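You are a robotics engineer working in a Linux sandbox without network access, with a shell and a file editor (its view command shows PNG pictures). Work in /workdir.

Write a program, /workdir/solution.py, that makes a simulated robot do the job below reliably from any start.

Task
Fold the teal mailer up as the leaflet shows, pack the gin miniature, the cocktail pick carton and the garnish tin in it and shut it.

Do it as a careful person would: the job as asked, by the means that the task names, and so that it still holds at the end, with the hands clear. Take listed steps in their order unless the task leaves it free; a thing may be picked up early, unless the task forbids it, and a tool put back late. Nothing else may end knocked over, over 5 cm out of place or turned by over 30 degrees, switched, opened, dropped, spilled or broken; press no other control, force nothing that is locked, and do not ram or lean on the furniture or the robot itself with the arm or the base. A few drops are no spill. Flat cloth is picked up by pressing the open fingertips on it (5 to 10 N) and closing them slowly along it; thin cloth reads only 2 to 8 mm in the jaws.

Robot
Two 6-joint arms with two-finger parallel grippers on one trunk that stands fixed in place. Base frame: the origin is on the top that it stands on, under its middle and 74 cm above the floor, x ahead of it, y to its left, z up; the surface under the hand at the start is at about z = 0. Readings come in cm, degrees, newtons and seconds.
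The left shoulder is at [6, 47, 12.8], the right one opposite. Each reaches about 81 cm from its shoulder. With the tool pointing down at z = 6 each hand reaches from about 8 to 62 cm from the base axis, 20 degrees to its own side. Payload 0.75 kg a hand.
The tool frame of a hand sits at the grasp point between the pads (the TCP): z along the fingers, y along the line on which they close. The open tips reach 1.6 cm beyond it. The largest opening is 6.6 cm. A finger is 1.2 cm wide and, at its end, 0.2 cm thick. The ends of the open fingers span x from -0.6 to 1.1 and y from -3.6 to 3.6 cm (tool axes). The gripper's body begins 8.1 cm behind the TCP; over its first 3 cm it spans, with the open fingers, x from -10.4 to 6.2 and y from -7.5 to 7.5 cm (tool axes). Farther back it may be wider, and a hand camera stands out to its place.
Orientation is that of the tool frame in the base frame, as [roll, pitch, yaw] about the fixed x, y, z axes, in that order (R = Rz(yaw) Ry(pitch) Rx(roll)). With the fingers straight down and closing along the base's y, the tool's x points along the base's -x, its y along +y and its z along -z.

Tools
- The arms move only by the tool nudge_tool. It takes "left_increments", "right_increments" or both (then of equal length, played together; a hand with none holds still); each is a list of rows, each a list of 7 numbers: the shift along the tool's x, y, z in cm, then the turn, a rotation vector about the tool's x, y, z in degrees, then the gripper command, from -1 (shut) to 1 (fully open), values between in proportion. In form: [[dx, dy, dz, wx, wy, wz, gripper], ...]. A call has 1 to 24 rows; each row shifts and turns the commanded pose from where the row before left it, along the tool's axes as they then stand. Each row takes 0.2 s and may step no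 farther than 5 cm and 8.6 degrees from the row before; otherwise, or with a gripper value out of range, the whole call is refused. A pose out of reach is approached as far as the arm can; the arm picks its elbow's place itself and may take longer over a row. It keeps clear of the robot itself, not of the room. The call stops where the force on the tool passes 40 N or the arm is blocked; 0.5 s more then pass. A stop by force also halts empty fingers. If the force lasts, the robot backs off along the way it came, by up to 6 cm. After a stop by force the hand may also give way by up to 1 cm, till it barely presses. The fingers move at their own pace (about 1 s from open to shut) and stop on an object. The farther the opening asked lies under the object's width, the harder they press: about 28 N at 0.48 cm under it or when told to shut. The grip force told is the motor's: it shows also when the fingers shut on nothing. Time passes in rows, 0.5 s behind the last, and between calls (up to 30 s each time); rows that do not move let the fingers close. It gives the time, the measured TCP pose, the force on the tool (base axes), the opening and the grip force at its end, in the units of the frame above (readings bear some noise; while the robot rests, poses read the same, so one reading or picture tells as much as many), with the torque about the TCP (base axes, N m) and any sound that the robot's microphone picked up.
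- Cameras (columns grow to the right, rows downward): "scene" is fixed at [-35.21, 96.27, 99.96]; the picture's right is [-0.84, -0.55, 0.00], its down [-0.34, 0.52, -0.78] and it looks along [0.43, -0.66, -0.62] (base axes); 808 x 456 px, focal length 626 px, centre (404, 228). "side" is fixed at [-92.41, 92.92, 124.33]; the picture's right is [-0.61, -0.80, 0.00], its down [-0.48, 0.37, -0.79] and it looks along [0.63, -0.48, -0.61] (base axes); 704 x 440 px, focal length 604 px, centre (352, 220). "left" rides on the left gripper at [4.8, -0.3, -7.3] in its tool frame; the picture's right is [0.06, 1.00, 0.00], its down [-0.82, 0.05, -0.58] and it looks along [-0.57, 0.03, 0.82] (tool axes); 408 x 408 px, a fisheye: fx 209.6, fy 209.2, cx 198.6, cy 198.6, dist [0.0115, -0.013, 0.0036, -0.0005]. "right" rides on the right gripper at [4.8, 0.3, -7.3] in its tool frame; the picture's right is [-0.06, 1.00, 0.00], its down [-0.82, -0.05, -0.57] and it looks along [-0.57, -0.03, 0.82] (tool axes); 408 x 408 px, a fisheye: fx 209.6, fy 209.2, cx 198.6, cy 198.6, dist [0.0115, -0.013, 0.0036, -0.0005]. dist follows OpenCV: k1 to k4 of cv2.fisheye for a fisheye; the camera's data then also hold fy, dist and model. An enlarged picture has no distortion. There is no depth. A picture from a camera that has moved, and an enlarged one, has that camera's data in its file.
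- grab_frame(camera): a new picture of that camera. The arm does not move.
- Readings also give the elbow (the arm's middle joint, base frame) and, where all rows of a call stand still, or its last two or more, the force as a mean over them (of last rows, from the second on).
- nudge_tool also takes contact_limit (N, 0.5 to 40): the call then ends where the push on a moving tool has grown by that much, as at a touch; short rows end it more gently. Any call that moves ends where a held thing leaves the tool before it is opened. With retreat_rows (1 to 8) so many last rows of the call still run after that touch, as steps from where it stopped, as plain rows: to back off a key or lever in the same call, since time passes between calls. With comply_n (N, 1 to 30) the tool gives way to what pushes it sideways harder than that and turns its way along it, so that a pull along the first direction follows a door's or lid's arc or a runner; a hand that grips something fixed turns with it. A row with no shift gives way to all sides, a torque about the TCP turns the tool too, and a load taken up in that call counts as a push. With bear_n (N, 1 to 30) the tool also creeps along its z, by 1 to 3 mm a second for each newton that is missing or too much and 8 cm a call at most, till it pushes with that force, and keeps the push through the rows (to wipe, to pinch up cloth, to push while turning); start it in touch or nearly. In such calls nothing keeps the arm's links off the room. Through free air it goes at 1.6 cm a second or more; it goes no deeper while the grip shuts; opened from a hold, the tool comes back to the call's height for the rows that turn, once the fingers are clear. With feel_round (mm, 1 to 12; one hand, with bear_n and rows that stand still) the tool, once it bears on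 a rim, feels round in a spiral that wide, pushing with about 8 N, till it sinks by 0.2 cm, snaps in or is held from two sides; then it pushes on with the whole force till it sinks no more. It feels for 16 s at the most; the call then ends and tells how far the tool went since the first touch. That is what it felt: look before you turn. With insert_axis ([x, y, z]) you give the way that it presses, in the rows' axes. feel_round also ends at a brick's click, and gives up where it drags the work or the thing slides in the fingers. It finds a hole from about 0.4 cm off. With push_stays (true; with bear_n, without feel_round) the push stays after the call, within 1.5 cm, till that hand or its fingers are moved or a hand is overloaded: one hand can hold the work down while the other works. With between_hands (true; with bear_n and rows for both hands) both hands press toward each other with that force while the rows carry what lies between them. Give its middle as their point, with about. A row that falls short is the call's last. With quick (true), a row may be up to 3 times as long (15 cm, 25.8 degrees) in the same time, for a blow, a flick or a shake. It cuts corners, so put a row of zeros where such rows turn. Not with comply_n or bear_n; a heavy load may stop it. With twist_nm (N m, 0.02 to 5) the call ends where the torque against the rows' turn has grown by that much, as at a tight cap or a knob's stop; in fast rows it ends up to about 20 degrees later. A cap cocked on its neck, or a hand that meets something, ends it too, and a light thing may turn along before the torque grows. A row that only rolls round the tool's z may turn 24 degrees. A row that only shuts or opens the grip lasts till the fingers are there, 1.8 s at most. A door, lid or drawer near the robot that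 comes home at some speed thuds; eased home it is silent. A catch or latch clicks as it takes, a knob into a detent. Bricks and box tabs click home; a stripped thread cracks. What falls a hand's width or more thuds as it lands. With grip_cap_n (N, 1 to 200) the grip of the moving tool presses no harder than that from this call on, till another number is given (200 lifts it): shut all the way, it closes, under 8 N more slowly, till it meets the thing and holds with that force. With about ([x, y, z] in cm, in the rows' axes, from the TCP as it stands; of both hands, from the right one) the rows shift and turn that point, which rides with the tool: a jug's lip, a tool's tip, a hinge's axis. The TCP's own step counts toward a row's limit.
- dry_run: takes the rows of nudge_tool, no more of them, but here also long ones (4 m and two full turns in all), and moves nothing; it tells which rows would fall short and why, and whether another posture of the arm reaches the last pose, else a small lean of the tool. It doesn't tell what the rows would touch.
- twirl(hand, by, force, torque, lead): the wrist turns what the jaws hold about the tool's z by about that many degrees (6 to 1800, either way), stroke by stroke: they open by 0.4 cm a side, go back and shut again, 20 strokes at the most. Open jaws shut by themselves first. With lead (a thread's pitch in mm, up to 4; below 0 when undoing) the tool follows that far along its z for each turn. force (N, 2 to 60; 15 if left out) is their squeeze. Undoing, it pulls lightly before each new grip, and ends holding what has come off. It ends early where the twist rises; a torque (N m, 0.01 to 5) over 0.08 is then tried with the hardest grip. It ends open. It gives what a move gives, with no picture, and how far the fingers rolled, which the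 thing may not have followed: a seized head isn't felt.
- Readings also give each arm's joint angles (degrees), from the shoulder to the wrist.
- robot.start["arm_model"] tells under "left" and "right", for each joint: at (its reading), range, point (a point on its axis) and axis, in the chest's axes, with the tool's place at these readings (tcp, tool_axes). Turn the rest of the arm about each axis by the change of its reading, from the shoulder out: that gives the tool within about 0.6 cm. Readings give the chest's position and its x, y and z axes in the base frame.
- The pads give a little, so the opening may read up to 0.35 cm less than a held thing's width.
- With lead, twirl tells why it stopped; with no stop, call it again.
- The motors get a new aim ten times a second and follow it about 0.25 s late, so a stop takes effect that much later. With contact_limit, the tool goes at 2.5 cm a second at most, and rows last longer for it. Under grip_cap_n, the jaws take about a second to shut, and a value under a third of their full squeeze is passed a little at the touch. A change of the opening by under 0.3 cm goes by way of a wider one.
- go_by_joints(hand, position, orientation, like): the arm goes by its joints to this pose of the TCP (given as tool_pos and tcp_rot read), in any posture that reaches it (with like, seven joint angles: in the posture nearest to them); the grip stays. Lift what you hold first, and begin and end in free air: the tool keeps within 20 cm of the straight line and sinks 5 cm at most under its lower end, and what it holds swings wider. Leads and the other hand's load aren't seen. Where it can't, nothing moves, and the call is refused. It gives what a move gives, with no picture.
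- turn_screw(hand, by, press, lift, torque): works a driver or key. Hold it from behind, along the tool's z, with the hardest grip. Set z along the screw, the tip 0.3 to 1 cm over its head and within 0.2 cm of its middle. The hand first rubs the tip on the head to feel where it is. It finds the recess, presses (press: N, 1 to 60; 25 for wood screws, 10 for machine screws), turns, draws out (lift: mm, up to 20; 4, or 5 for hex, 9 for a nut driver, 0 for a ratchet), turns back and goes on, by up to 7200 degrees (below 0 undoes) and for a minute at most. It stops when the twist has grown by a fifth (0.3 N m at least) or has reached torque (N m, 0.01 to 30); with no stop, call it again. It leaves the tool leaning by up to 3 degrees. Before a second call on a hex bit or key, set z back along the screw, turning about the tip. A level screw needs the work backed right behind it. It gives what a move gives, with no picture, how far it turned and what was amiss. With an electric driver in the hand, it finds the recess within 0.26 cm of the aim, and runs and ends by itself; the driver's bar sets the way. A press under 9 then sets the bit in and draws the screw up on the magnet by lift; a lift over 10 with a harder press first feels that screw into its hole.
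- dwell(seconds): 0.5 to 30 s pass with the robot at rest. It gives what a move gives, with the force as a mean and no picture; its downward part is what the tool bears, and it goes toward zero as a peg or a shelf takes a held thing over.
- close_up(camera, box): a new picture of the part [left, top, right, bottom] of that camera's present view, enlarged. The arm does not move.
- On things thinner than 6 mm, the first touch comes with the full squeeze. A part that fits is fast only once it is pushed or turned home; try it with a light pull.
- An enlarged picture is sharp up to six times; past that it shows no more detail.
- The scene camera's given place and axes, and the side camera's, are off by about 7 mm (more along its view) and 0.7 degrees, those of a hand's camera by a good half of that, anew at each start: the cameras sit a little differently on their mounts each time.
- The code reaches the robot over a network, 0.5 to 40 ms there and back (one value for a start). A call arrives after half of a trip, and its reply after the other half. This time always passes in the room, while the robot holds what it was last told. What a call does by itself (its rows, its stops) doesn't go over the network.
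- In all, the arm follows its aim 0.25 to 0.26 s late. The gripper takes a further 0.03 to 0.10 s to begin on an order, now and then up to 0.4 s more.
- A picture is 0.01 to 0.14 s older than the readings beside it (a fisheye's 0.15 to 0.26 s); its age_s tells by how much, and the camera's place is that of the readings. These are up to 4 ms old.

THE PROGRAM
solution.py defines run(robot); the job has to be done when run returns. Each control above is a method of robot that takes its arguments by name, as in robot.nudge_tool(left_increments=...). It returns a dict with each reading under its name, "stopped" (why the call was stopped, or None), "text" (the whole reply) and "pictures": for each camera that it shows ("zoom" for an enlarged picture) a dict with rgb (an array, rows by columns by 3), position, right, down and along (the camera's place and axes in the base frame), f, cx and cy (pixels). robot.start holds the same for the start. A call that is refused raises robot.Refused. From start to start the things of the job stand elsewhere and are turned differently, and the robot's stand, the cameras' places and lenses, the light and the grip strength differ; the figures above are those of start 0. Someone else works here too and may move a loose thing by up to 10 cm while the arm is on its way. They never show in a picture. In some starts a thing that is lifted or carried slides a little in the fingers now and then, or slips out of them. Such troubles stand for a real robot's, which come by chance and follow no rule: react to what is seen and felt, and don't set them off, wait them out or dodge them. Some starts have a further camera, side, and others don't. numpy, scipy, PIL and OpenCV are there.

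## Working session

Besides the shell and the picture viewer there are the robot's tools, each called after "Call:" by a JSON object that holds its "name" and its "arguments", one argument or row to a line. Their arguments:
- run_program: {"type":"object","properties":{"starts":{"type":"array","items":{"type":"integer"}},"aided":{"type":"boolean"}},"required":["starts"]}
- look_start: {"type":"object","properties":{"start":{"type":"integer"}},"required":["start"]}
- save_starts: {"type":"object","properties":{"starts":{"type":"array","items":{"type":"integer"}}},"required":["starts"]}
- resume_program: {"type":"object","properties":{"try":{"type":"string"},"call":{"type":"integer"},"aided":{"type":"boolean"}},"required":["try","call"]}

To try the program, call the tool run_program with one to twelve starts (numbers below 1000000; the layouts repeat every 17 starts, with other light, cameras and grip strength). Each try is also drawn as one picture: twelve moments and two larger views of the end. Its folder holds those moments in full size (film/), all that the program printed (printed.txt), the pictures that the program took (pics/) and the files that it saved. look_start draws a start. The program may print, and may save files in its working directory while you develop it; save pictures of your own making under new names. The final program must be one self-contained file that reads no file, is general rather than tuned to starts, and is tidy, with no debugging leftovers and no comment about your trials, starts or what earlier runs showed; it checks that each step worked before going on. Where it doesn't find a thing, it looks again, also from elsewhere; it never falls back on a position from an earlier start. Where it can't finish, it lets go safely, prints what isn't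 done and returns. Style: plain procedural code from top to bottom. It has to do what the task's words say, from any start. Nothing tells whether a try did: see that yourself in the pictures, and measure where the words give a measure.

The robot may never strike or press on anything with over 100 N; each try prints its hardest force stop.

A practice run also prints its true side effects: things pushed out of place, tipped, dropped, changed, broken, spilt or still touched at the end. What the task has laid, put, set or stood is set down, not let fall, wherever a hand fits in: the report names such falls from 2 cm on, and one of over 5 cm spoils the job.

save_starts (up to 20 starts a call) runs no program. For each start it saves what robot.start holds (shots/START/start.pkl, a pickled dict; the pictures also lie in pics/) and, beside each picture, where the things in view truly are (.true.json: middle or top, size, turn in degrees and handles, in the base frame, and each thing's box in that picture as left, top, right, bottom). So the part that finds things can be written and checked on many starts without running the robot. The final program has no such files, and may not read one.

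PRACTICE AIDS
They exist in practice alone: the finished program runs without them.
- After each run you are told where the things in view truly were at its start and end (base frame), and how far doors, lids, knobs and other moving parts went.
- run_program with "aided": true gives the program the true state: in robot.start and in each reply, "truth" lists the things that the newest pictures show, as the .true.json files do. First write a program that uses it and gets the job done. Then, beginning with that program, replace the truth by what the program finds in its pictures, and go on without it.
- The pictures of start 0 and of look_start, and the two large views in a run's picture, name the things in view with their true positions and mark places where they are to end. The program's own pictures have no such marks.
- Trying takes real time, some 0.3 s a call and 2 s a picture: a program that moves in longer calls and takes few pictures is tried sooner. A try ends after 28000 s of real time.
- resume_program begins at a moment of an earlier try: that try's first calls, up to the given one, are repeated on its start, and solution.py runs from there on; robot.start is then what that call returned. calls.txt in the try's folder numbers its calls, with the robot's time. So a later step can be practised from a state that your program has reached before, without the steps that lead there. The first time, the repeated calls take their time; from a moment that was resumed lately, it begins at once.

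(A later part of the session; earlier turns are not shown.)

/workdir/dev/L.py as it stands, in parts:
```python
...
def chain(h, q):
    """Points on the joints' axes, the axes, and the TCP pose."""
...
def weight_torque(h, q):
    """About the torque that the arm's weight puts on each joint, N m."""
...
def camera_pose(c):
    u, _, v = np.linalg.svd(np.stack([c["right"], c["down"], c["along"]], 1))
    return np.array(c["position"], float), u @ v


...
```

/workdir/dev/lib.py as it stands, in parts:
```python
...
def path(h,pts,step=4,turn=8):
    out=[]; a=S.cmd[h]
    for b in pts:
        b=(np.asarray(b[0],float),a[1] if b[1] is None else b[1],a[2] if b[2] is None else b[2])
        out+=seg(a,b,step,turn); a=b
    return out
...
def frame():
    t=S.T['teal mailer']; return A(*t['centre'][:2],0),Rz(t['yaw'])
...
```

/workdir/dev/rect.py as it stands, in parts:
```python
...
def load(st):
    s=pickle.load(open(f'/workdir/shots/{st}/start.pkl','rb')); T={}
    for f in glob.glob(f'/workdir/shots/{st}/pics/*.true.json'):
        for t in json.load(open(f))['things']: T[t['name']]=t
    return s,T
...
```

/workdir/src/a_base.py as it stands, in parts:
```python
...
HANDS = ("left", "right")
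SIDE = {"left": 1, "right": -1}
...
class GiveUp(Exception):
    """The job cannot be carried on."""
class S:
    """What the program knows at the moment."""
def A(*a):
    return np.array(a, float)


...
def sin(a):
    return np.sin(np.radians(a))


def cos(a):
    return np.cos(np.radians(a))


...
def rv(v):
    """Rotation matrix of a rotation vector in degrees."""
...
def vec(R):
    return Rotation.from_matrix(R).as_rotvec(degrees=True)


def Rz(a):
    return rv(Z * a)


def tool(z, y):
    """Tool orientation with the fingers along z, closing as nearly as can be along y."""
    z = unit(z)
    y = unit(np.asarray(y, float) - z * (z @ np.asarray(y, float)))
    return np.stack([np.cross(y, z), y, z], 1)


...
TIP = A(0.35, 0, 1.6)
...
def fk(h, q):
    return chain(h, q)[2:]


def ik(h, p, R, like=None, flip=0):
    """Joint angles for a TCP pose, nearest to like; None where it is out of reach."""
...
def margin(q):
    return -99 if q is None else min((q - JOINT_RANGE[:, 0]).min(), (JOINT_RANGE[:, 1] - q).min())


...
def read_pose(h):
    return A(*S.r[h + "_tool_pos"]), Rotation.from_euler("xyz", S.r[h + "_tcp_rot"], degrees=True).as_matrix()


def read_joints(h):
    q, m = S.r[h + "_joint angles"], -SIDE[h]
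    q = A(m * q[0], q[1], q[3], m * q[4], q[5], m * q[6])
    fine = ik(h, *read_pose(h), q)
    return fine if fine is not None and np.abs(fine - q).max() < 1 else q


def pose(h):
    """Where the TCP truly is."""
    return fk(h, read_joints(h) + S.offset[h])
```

```bash
cd /workdir && cat > dev/fitk.py <<'EOF'
import sys; sys.path.insert(0,'/workdir/dev')
from L import *
LOG=pickle.load(open('/workdir/runs/019_start5/log.pkl','rb'))
h='right'; D=[];T=[];G=[]
for n,d in LOG:
    qs,q,W=d[h]; P,ax,p,R=chain(h,q)
    tau=np.array([np.cross(ax[j],(p-P[j])/100)@W[:3]+ax[j]@W[3:] for j in range(6)])
    D.append(q-qs); T.append(tau); G.append(weight_torque(h,q))
    print(n,(q-qs).round(2),tau.round(2),G[-1][[1,2,4]].round(1))
D,T,G=map(np.array,(D,T,G)); k=np.array([n for n,_ in LOG])<61
for j in range(6):
    M=np.c_[T[k,j],np.ones(k.sum())]; c=np.linalg.lstsq(M,D[k,j],rcond=None)[0]; print(j,c,np.std(M@c-D[k,j]))
EOF
python3 dev/fitk.py
```

```text
33 [-0.88  0.74 -0.19  0.74  0.09 -1.51] [-0.04 -0.04 -2.4  -0.07 -1.27 -0.02] [3.2 3.8 0.1]
34 [-0.3  -1.09  0.88  0.2   0.34 -0.21] [ 0.37  0.16  2.45 -0.2   1.82 -0.01] [8.1 3.7 0.3]
35 [-0.17 -1.08  0.33 -0.24 -0.68 -0.49] [ 0.8  -0.79 -0.    0.12  0.17 -0.07] [8.1 3.6 0.3]
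36 [-0.05  0.56  0.71  0.5   0.07 -0.53] [0.07 0.83 0.36 0.01 0.12 0.02] [8.1 3.7 0.3]
37 [ 0.15  1.42  0.73 -0.13  0.25  0.43] [ 0.02  2.5   1.45 -0.04  0.37  0.08] [8.2 3.8 0.3]
38 [-0.05 -0.13 -0.18 -0.37 -0.23 -0.1 ] [-0.3  -0.55 -1.42 -0.01 -0.97 -0.05] [8.2 3.8 0.3]
39 [ 0.11 -0.94 -0.4  -0.31  0.48  0.17] [ 0.21 -2.   -1.59  0.2  -0.3  -0.04] [8.2 3.7 0.3]
40 [ 0.05 -1.4  -0.75 -0.55  0.8   0.69] [-0.06 -4.87 -2.62  0.31 -0.14 -0.  ] [8.2 3.7 0.3]
41 [-0.   -1.81 -0.65 -0.25  0.66  0.58] [-0.63 -7.65 -4.44  0.4  -0.52  0.01] [8.2 3.7 0.3]
42 [-0.01 -2.19 -0.69 -0.17  0.63  0.61] [-0.03 -9.53 -5.35  0.67 -0.52  0.02] [8.2 3.7 0.3]
43 [-0.34 -2.11  0.1   0.11  0.32  0.1 ] [-0.32 -2.38  1.03 -0.15  1.34  0.03] [8.2 3.7 0.3]
44 [ 0.25 -1.77 -1.19  0.25 -0.3   0.02] [ 0.77 -9.17 -9.07  1.17 -3.11 -0.07] [8.2 3.7 0.3]
45 [-0.55 -2.04 -0.65  0.96 -1.01 -1.06] [-1.15 -8.27 -7.11  0.61 -2.64 -0.02] [8.2 3.7 0.3]
46 [ 0.21 -2.25  0.45  0.84 -0.2  -0.46] [ 1.27 -4.66 -0.02  0.38  1.37  0.01] [8.2 3.7 0.3]
47 [-0.16  1.42  0.99  0.36 -0.63 -0.65] [-0.09  2.36  1.36 -0.16  0.02  0.01] [8.  3.9 0.3]
48 [-0.07  1.12 -0.62  0.16  0.65 -0.31] [ 0.02  0.61 -2.14  0.24 -1.23 -0.04] [6.1 3.4 0.2]
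49 [-0.39 -0.48 -0.11  0.39 -0.08 -1.02] [-0.58 -0.27 -1.27 -0.08 -0.89 -0.08] [6.  3.3 0.2]
50 [ 0.21  1.04  0.55  0.39  0.23 -0.27] [0.56 2.04 1.18 0.03 0.3  0.04] [6.1 3.3 0.2]
51 [ 0.04  0.91  0.9   0.75  0.24 -0.4 ] [ 0.    1.98  1.08 -0.09  0.21  0.03] [6.1 3.5 0.3]
52 [-0.39 -0.64  0.15  0.32 -0.34 -1.13] [-0.08 -0.87 -1.37  0.06 -0.66 -0.09] [6.  3.4 0.2]
53 [-0.21 -1.34  0.31  0.71 -0.04 -0.95] [ 0.27 -1.25 -1.12  0.18 -0.07 -0.04] [6.2 3.2 0.2]
54 [ 0.07 -1.68  0.56  0.84  0.46 -0.69] [ 1.2  -2.51  1.15  0.13  1.69 -0.01] [6.3 3.2 0.2]
55 [ 0.04 -2.07 -0.44  0.89  0.56 -0.41] [ 0.06 -8.05 -4.13  0.6   0.23 -0.02] [6.3 3.2 0.2]
56 [ 0.02 -2.55 -0.5   0.5   0.43 -0.25] [ 0.06 -7.82 -3.25  0.54  0.61  0.04] [6.3 3.2 0.2]
57 [-0.38 -2.29  0.04  1.22  0.37 -0.9 ] [-0.02 -6.32 -0.59  0.13  1.41  0.02] [6.3 3.2 0.2]
58 [ 0.55 -1.89 -1.3   1.48 -0.46 -0.84] [ 1.68 -9.07 -9.72  1.67 -2.22 -0.04] [6.3 3.2 0.2]
59 [-0.24 -2.01 -1.18  1.11 -0.89 -0.67] [-0.71 -8.74 -8.16  0.93 -2.33 -0.03] [6.3 3.2 0.2]
60 [ 0.47 -2.41 -0.61  1.33 -0.49 -0.36] [ 1.91 -6.3  -3.37  0.94  0.06  0.01] [6.3 3.2 0.2]
61 [-0.3   0.93  0.72  0.28 -0.42 -0.65] [-0.48  1.94  1.15 -0.3  -0.17  0.03] [5.9 3.6 0.3]
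62 [-0.15  2.15 -0.09 -0.16  0.2  -0.35] [-0.97  0.25 -2.35  0.04 -1.62 -0.02] [5.4 3.7 0.3]
63 [-0.13  2.12 -0.05 -0.16  0.18 -0.33] [-0.73  0.19 -2.16  0.05 -1.47 -0.05] [5.4 3.7 0.3]
64 [-0.12  0.14  0.05 -0.64 -0.25  0.15] [-0.35 -0.84 -1.28  0.02 -0.64 -0.08] [5.3 3.6 0.2]
65 [ 0.14  1.87  0.89 -0.26  0.34  0.3 ] [ 0.22  1.58  0.29 -0.04 -0.15  0.  ] [5.3 3.7 0.3]
66 [-0.01  1.95  1.    0.22  0.11 -0.  ] [ 0.04  1.57  1.17 -0.11  0.3   0.03] [5.3 3.8 0.4]
67 [-0.23  0.02  0.05 -0.34 -0.34 -0.36] [ 0.01 -1.13 -1.21  0.08 -0.44 -0.08] [5.3 3.8 0.3]
68 [-0.17  0.13  1.04  0.17 -0.26  0.44] [ 0.27  1.    3.13 -0.16  2.16  0.05] [8.2 4.  0.3]
69 [-0.04  0.21  0.92 -0.17 -0.23  0.42] [ 0.27  0.5   2.6  -0.07  2.    0.04] [8.2 4.  0.3]
70 [-0.28  0.52 -0.46 -0.22 -0.06 -0.34] [-0.29 -1.74 -1.31  0.01 -0.49 -0.03] [8.3 3.9 0.2]
71 [0.05 2.57 0.32 0.02 0.5  0.19] [ 0.31  0.8  -0.32  0.18 -0.49  0.02] [8.4 3.9 0.3]
72 [0.09 3.04 0.74 0.23 0.39 0.24] [ 0.04  1.72  0.74 -0.01  0.03  0.05] [8.3 4.  0.3]
73 [-0.17  0.96  0.5  -0.11 -0.64 -0.36] [-0.2  -1.59 -1.94  0.06 -0.94 -0.05] [8.3 4.  0.3]
74 [ 0.05  2.53 -0.23 -0.17 -0.14  0.37] [-0.57  0.22 -2.32  0.01 -2.07  0.  ] [ 6.7  3.6 -0. ]
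75 [ 0.05  2.21  0.17 -0.17 -0.19  0.25] [-0.54 -0.02 -2.54  0.13 -1.96  0.03] [ 6.6  3.6 -0. ]
76 [-0.13  0.2   0.11 -0.49 -0.55 -0.11] [-0.02 -0.77 -0.99  0.08 -0.52 -0.03] [ 6.6  3.5 -0.1]
77 [ 0.23  2.15  0.71 -0.07  0.17  0.37] [-0.22  1.09  0.73 -0.14  0.17  0.04] [ 6.6  3.6 -0. ]
78 [0.13 2.59 0.36 0.05 0.44 0.36] [-0.46  2.    0.92 -0.26 -0.17  0.04] [6.6 3.7 0. ]
0 [ 0.29 -0.13] 0.22065913805006024
1 [ 0.27 -0.08] 0.6766633833797923
2 [0.19 0.29] 0.2646998074542281
3 [0.52 0.27] 0.4877417897901215
4 [0.19 0.09] 0.4310678673713989
5 [ 5.19 -0.32] 0.5050398968618244
```

```bash
cd /workdir && cat > src/c_move.py <<'EOF'


# ---------------------------------------------------------------- moving
# A waypoint is (place of the TCP, orientation, opening in cm, force that the tool is to exert).

JOINT_STIFFNESS = A(200, 230, 260, 110, 300, 100)
OPEN = 6.6
NO_FORCE = np.zeros(3)


def call(name, **arguments):
    reply = getattr(S.robot, name)(**arguments)
    S.r = {**S.r, **reply}
    return reply


def begin(robot):
    S.robot, S.r, S.fixed, S.angle = robot, dict(robot.start), {}, {}
    S.offset = {h: np.zeros(6) for h in HANDS}
    S.sent = {h: read_pose(h) for h in HANDS}
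    S.aim = {h: (*read_pose(h), OPEN, NO_FORCE) for h in HANDS}
    S.bias = {h: np.zeros(6) for h in HANDS}
    S.given_mount = {}
    for h in HANDS:
        (p, R), at = read_pose(h), camera_pose(robot.start["pictures"][h])
        S.given_mount[h] = (R.T @ (at[0] - p), R.T @ at[1])
    S.mount = dict(S.given_mount)


def joint_lag(h, q):
    """How far each joint stays behind its command for its friction, degrees."""
    return A(0.15, 0.42, 0.45, 0.16, 0.23, 0.18) + A(0, 0.105, 0, 0, 0.1, 0) * np.abs(weight_torque(h, q))


def joint_give(h, q, force):
    """How far the command must lead each joint for the fingertips to exert a force, degrees."""
    P, axes, p, R = chain(h, q)
    return np.degrees(np.cross(axes, (p + R @ TIP - P) / 100) @ force / JOINT_STIFFNESS)


def line(a, b, step=3.0, turn=7.0, rows=1):
    """Waypoints from a to b."""
    w, d = vec(a[1].T @ b[1]), b[0] - a[0]
    n = int(max(rows, np.ceil(np.linalg.norm(d) / step - 1e-6), np.ceil(np.linalg.norm(w) / turn - 1e-6)))
    return [(a[0] + d * t, a[1] @ rv(w * t), *(u + (v - u) * t for u, v in zip(a[2:], b[2:])))
            for t in np.arange(1, n + 1) / n]


def route(start, stops, step=3.0, turn=7.0, rows=1):
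    """Waypoints from start through the stops."""
    return [w for a, b in zip([start] + stops, stops) for w in line(a, b, step, turn, rows)]


def commands(h, waypoints):
    """The poses to send so that the true tool follows the waypoints despite offsets and friction."""
    q = read_joints(h)
    sent = ik(h, *S.sent[h], q)
    lead = np.zeros(6) if sent is None else sent - q - S.bias[h] - joint_give(h, q, S.aim[h][3])
    out = []
    for p, R, gap, force in waypoints:
        want = ik(h, p, R, q + S.offset[h])
        if want is None:
            raise GiveUp("a pose is out of the %s arm's reach" % h)
        want = want - S.offset[h]
        lag = joint_lag(h, want)
        moves = np.abs(want - q) > 0.06
        lead = np.where(moves, np.sign(want - q) * lag, np.clip(lead, -0.7 * lag, 0.7 * lag))
        q = np.where(moves, want, q)
        out.append((*fk(h, q + lead + S.bias[h] + joint_give(h, q, force)), gap))
    return out


def play(paths, **options):
    """Run waypoints for one hand or both together. Returns why it was stopped, or None."""
    n = max(len(p) for p in paths.values())
    paths = {h: p + [p[-1]] * (n - len(p)) for h, p in paths.items()}
    while n:
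        wanted = {h: commands(h, p[:24]) for h, p in paths.items()}
        rows, last, done = {h: [] for h in paths}, {h: (*S.sent[h], S.aim[h][2]) for h in paths}, 0
        for i in range(min(n, 24)):
            k = max(len(line(last[h], wanted[h][i], 4.9, 8.5)) for h in paths)
            if done and len(rows[next(iter(rows))]) + k > 24:
                break
            for h in paths:
                for b in line(last[h], wanted[h][i], 4.9, 8.5, k):
                    a = last[h]
                    rows[h].append([*map(float, a[1].T @ (b[0] - a[0])), *map(float, vec(a[1].T @ b[1])),
                                    float(np.clip(2 * b[2] / OPEN - 1, -1, 1))])
                    last[h] = b
            done += 1
        reply = call("nudge_tool", **{h + "_increments": rows[h] for h in paths}, **options)
        for h in paths:
            S.sent[h], S.aim[h] = last[h][:2], paths[h][done - 1]
        if reply["stopped"]:
            for h in paths:
                S.sent[h], S.aim[h] = read_pose(h), (*pose(h), S.aim[h][2], NO_FORCE)
            return reply["stopped"]
        for h in paths:
            if not S.aim[h][3].any():
                q = read_joints(h) + S.offset[h]
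                short = ik(h, *S.aim[h][:2], q) - q
                S.bias[h] = np.clip(S.bias[h] + 0.5 * np.clip(short, -0.6, 0.6), -1.2, 1.2)
        paths, n = {h: p[done:] for h, p in paths.items()}, n - done
    return None


def go(h, *stops, step=3.0, turn=7.0, rows=1, **options):
    return play({h: route(S.aim[h], list(stops), step, turn, rows)}, **options)


def shifted(w, d, gap=None):
    """The waypoint w moved by d (base frame), exerting no force."""
    return w[0] + d, w[1], w[2] if gap is None else gap, NO_FORCE


def grip(h, gap, **options):
    return play({h: [(*S.aim[h][:2], gap, S.aim[h][3])] * 2}, **options)


def settle(*hands, within=0.12, tries=2):
    """Take out what is left of the difference between the hands and their aims."""
    for _ in range(tries):
        off = [h for h in hands if np.linalg.norm(pose(h)[0] - S.aim[h][0]) > within]
        if off:
            play({h: [S.aim[h]] for h in off})


def swing_route(h, w, start=None):
    """Waypoints to w along a straight line in joint angles, the wrist staying bent the way it is."""
    start = start or S.aim[h]
    flip = int(read_joints(h)[4] < 0)
    a, b = ik(h, *start[:2], flip=flip), ik(h, *w[:2], flip=flip)
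    if a is None or b is None:
        raise GiveUp("a pose is out of the %s arm's reach" % h)
    fine = [fk(h, a + (b - a) * s) for s in np.linspace(0, 1, 21)]
    n = max(max(np.linalg.norm(u[0] - v[0]) / 3.6, np.linalg.norm(vec(u[1].T @ v[1])) / 7) for u, v in zip(fine, fine[1:]))
    n = int(np.ceil(max(1, 20 * n, np.abs(b - a).max() / 9)))
    return [(*fk(h, a + (b - a) * i / n), w[2], NO_FORCE) for i in range(1, n + 1)]


def jump(h, w, flip):
    """Go to w by the joints, which lets the wrist bend over to the other side."""
    if w[2] != S.aim[h][2]:
        grip(h, w[2])
    q, m = ik(h, *w[:2], flip=flip) - S.offset[h], -SIDE[h]
    p, R = fk(h, q)
    call("go_by_joints", hand=h, position=p.tolist(),
         orientation=Rotation.from_matrix(R).as_euler("xyz", degrees=True).tolist(),
         like=A(m * q[0], q[1], 0, q[2], m * q[3], q[4], m * q[5]).tolist())
    sag = A(0, 0.2, 0.08, 0, 0, 0) * np.abs(weight_torque(h, q))
    S.sent[h], S.aim[h], S.bias[h] = fk(h, q + sag), w, np.zeros(6)


def travel(h, w, flip=0):
    """Go to w through free air."""
    if int(read_joints(h)[4] < 0) != flip:
        jump(h, w, flip)
    else:
        play({h: swing_route(h, w)})


def ease(h, waypoints, flip=0):
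    """How far, in degrees, a path keeps from the arm's limits and from the stretched wrist."""
    worst, before = 99, None
    for p, R, *_ in waypoints:
        q = ik(h, p, R, flip=flip)
        if q is None or before is not None and np.abs(q - before).max() > 120:
            return -99
        worst, before = min(worst, margin(q), 1.5 * (abs(q[4]) - 6), q[2] - 22), q
    return worst


def choose(h, make, options, flips=(0,), enough=18):
    """The first of the options, and the wrist's side, whose path make(option) is easy enough, else the easiest."""
    best = (-99, None, None)
    for flip in flips:
        for option in options:
            score = ease(h, make(option), flip)
            if score >= enough:
                return option, flip
            if score > best[0]:
                best = (score, option, flip)
    if best[0] < 3:
        raise GiveUp("the %s arm finds no posture for the next move" % h)
    return best[1:]


def at_box(u, v, z):
    return A(*S.box[:2], 0) + Rz(S.box[2]) @ A(u, v, z)


def in_box(p):
    return Rz(S.box[2]).T @ (p - A(*S.box[:2], 0))


def hand_on(s):
    """The hand on the mailer's right (1) or left (-1) side."""
    return "left" if s * sin(S.box[2]) > 0 else "right"


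def toward(s, azimuth=0):
    """The level box-frame direction from side s to the middle, turned toward the lid by azimuth."""
    return A(-s * cos(azimuth), sin(azimuth), 0)


def lean(d, e, sx=1):
    """Box-frame orientation: fingers toward the level direction d, e degrees below the level,
    finger -sx below finger sx."""
    z, x = d * cos(e) - Z * sin(e), -sx * np.cross(Z, d)
    return np.stack([x, np.cross(z, x), z], 1)


def astride(d, e):
    """Box-frame orientation: fingers toward the level direction d, e degrees below the level, side by side."""
    return tool(d * cos(e) - Z * sin(e), np.cross(Z, d))


def tip_at(p, R, gap=0.0, finger=0, force=NO_FORCE):
    """The waypoint that has a fingertip (finger -1 or 1, or 0 for the middle) at p; all in the box frame."""
    M = Rz(S.box[2])
    return at_box(*p) - M @ R @ (TIP + Y * finger * gap / 2), M @ R, gap, M @ np.asarray(force, float)
EOF
python3 -c "
import sys; sys.path.insert(0,'dev')
exec(open('src/a_base.py').read()); exec(open('src/c_move.py').read())
print(lean(X,45,1).round(2))"
```

```text
[[-0.   -0.71  0.71]
 [-1.    0.    0.  ]
 [-0.   -0.71 -0.71]]
```

```bash
cd /workdir && ls -la . src dev runs && cat src/a_base.py
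```

```text
.:
total 68
drwxr-xr-x  9 agent agent  4096 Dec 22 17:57 .
drwxr-xr-x 22 root  root   4096 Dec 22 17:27 ..
drwxr-xr-x  2 agent agent  4096 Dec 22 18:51 __pycache__
drwxr-xr-x  2 agent agent  4096 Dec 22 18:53 dev
drwxr-xr-x  2 agent agent  4096 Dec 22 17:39 pics
drwxr-xr-x 24 agent agent  4096 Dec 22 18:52 runs
drwxr-xr-x 19 agent agent  4096 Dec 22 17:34 shots
-rw-r--r--  1 agent agent 30842 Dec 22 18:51 solution.py
drwxr-xr-x  2 agent agent  4096 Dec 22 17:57 src
drwxr-xr-x  3 agent agent  4096 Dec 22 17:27 start0

dev:
total 268
drwxr-xr-x 2 agent agent  4096 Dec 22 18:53 .
drwxr-xr-x 9 agent agent  4096 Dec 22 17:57 ..
-rw-r--r-- 1 agent agent 27423 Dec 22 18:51 L.py
-rw-r--r-- 1 agent agent  1640 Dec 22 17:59 _e.py
-rw-r--r-- 1 agent agent  8826 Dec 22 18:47 b_cam_old.py
-rw-r--r-- 1 agent agent 95183 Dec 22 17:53 cal.pkl
-rw-r--r-- 1 agent agent   709 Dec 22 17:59 cal0.py
-rw-r--r-- 1 agent agent   906 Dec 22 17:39 cam.py
-rw-r--r-- 1 agent agent   486 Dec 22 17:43 cmd0.py
-rw-r--r-- 1 agent agent  2297 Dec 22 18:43 e10.py
-rw-r--r-- 1 agent agent   754 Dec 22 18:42 e11.py
-rw-r--r-- 1 agent agent  1151 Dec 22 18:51 e12.py
-rw-r--r-- 1 agent agent  1114 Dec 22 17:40 e2.py
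-rw-r--r-- 1 agent agent   775 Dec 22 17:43 e3.py
-rw-r--r-- 1 agent agent  1353 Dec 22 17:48 e4.py
-rw-r--r-- 1 agent agent   931 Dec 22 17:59 e5.py
-rw-r--r-- 1 agent agent   983 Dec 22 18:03 e6.py
-rw-r--r-- 1 agent agent  1327 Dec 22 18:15 e7.py
-rw-r--r-- 1 agent agent  1065 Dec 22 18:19 e8.py
-rw-r--r-- 1 agent agent  1366 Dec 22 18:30 e9.py
-rw-r--r-- 1 agent agent  3237 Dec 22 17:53 fit1.py
-rw-r--r-- 1 agent agent  2098 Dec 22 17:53 fit2.py
-rw-r--r-- 1 agent agent  2539 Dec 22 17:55 fit3.py
-rw-r--r-- 1 agent agent  1563 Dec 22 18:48 fit4.py
-rw-r--r-- 1 agent agent   612 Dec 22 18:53 fitk.py
-rw-r--r-- 1 agent agent  1759 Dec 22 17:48 kin.py
-rwxr-xr-x 1 agent agent   157 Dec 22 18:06 last.sh
-rw-r--r-- 1 agent agent  4320 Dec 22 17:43 lib.py
-rwxr-xr-x 1 agent agent   601 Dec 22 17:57 mk.py
-rwxr-xr-x 1 agent agent    94 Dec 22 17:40 mk.sh
-rwxr-xr-x 1 agent agent  3138 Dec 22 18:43 mock.py
-rw-r--r-- 1 agent agent   686 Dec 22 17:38 mont.py
-rw-r--r-- 1 agent agent  1213 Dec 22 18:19 rect.py
-rw-r--r-- 1 agent agent   283 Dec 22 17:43 res.py
-rw-r--r-- 1 agent agent   610 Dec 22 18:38 t1.py

runs:
total 96
drwxr-xr-x 24 agent agent 4096 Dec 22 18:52 .
drwxr-xr-x  9 agent agent 4096 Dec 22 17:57 ..
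drwxr-xr-x  4 agent agent 4096 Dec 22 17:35 002_start1
drwxr-xr-x  4 agent agent 4096 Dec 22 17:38 003_start15
drwxr-xr-x  4 agent agent 4096 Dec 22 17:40 004_start3
drwxr-xr-x  4 agent agent 4096 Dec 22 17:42 005_start3
drwxr-xr-x  4 agent agent 4096 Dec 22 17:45 006_start3
drwxr-xr-x  4 agent agent 4096 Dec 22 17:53 007_start4
drwxr-xr-x  4 agent agent 4096 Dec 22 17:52 007_start5
drwxr-xr-x  4 agent agent 4096 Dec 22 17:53 007_start7
drwxr-xr-x  4 agent agent 4096 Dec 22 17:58 008_start4
drwxr-xr-x  4 agent agent 4096 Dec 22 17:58 008_start5
drwxr-xr-x  4 agent agent 4096 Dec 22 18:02 009_start4
drwxr-xr-x  4 agent agent 4096 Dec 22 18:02 009_start5
drwxr-xr-x  4 agent agent 4096 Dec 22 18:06 010_start5
drwxr-xr-x  4 agent agent 4096 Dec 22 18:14 011_start5
drwxr-xr-x  4 agent agent 4096 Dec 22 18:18 012_start5
drwxr-xr-x  4 agent agent 4096 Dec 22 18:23 013_start5
drwxr-xr-x  4 agent agent 4096 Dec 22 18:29 014_start5
drwxr-xr-x  4 agent agent 4096 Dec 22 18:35 015_start5
drwxr-xr-x  4 agent agent 4096 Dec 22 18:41 016_start5
drwxr-xr-x  3 agent agent 4096 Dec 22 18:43 017_start5
drwxr-xr-x  4 agent agent 4096 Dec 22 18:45 018_start5
drwxr-xr-x  3 agent agent 4096 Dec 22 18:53 019_start5

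src:
total 48
drwxr-xr-x 2 agent agent  4096 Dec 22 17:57 .
drwxr-xr-x 9 agent agent  4096 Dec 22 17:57 ..
-rw-r--r-- 1 agent agent  4447 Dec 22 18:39 a_base.py
-rw-r--r-- 1 agent agent 13201 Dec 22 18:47 b_cam.py
-rw-r--r-- 1 agent agent  8779 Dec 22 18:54 c_move.py
-rw-r--r-- 1 agent agent  2842 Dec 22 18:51 dbg.py
import warnings

import cv2
import numpy as np
from scipy import ndimage as ndi
from scipy.optimize import least_squares
from scipy.spatial.transform import Rotation

warnings.filterwarnings("ignore", message="Gimbal lock")

HANDS = ("left", "right")
SIDE = {"left": 1, "right": -1}
X, Y, Z = np.eye(3)


class GiveUp(Exception):
    """The job cannot be carried on."""


class S:
    """What the program knows at the moment."""


def A(*a):
    return np.array(a, float)


def unit(v):
    v = np.asarray(v, float)
    return v / np.linalg.norm(v)


def sin(a):
    return np.sin(np.radians(a))


def cos(a):
    return np.cos(np.radians(a))


def wrap(a):
    return (a + 180) % 360 - 180


def rv(v):
    """Rotation matrix of a rotation vector in degrees."""
    a = np.sqrt(v[0] ** 2 + v[1] ** 2 + v[2] ** 2)
    if a < 1e-12:
        return np.eye(3)
    K = np.array([[0, -v[2], v[1]], [v[2], 0, -v[0]], [-v[1], v[0], 0]]) / a
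    return np.eye(3) + sin(a) * K + (1 - cos(a)) * K @ K


def vec(R):
    return Rotation.from_matrix(R).as_rotvec(degrees=True)


def Rz(a):
    return rv(Z * a)


def tool(z, y):
    """Tool orientation with the fingers along z, closing as nearly as can be along y."""
    z = unit(z)
    y = unit(np.asarray(y, float) - z * (z @ np.asarray(y, float)))
    return np.stack([np.cross(y, z), y, z], 1)


DOWN = tool(-Z, Y)

# ---------------------------------------------------------------- the arms

UPPER_ARM = A(5.955, 0, 30)
FOREARM = 30.0
WRIST_TO_TCP = 20.0
JOINT_RANGE = np.array([[-175, 175], [-104, 70], [2, 178], [-175, 175], [-105, 126], [-175, 175]], float)
TIP = A(0.35, 0, 1.6)


def shoulder(h):
    return A(6, 47 * SIDE[h], 12.8)


def chain(h, q):
    """Points on the joints' axes, the axes, and the TCP pose."""
    s = shoulder(h)
    R1 = rv(Z * q[0])
    e = s + R1 @ rv(Y * q[1]) @ UPPER_ARM
    R3 = R1 @ rv(Y * (q[1] + q[2] - 90))
    w = e + R3[:, 0] * FOREARM
    R4 = R3 @ rv(X * q[3])
    R6 = R4 @ rv(Y * q[4]) @ rv(X * q[5])
    R = np.stack([-R6[:, 2], R6[:, 1], R6[:, 0]], 1)
    axes = np.array([Z, R1[:, 1], R1[:, 1], R3[:, 0], R4[:, 1], R6[:, 0]])
    return np.array([s, s, e, e, w, w]), axes, w + R6[:, 0] * WRIST_TO_TCP, R


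def fk(h, q):
    return chain(h, q)[2:]


def ik(h, p, R, like=None, flip=0):
    """Joint angles for a TCP pose, nearest to like; None where it is out of reach."""
    w = np.asarray(p) - WRIST_TO_TCP * R[:, 2] - shoulder(h)
    d, upper = np.linalg.norm(w), np.linalg.norm(UPPER_ARM)
    if d > upper + FOREARM - 0.05 or d < 5:
        return None
    rise = np.degrees(np.arcsin(w[2] / d))
    a = np.degrees(np.arccos((upper ** 2 + d * d - FOREARM ** 2) / (2 * upper * d)))
    b = np.degrees(np.arccos((FOREARM ** 2 + d * d - upper ** 2) / (2 * FOREARM * d)))
    q0 = np.degrees(np.arctan2(w[1], w[0]))
    q1 = 90 - rise - a - np.degrees(np.arctan2(UPPER_ARM[0], UPPER_ARM[2]))
    q2 = b - rise + 90 - q1
    W = (Rz(q0) @ rv(Y * (q1 + q2 - 90))).T @ np.stack([R[:, 2], R[:, 1], -R[:, 0]], 1)
    q3, q4, q5 = np.degrees([np.arctan2(W[1, 0], -W[2, 0]), np.arccos(np.clip(W[0, 0], -1, 1)),
                             np.arctan2(W[0, 1], W[0, 2])])
    both = [A(q0, q1, q2, q3, q4, q5), A(q0, q1, q2, wrap(q3 + 180), -q4, wrap(q5 + 180))]
    if like is None:
        return both[flip]
    return min(both, key=lambda q: np.abs(q - like)[3:].sum())


def margin(q):
    return -99 if q is None else min((q - JOINT_RANGE[:, 0]).min(), (JOINT_RANGE[:, 1] - q).min())


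def weight_torque(h, q):
    """About the torque that the arm's weight puts on each joint, N m."""
    P, axes, p, R = chain(h, q)
    links = [(0.79, 1, P[1] + (P[2] - P[1]) * 0.68), (0.32, 2, P[2] + (P[4] - P[2]) * 0.35),
             (0.41, 3, P[2] + (P[4] - P[2]) * 0.84), (0.115, 4, P[4] + R[:, 2] * 4.7),
             (0.68, 5, P[4] + R @ A(-2.2, 0, 10.5))]
    return np.array([sum(np.cross(c - P[j], -Z * 0.0981 * m) @ axes[j] for m, k, c in links if k >= j)
                     for j in range(6)])


def read_pose(h):
    return A(*S.r[h + "_tool_pos"]), Rotation.from_euler("xyz", S.r[h + "_tcp_rot"], degrees=True).as_matrix()


def read_joints(h):
    q, m = S.r[h + "_joint angles"], -SIDE[h]
    q = A(m * q[0], q[1], q[3], m * q[4], q[5], m * q[6])
    fine = ik(h, *read_pose(h), q)
    return fine if fine is not None and np.abs(fine - q).max() < 1 else q


def pose(h):
    """Where the TCP truly is."""
    return fk(h, read_joints(h) + S.offset[h])
```

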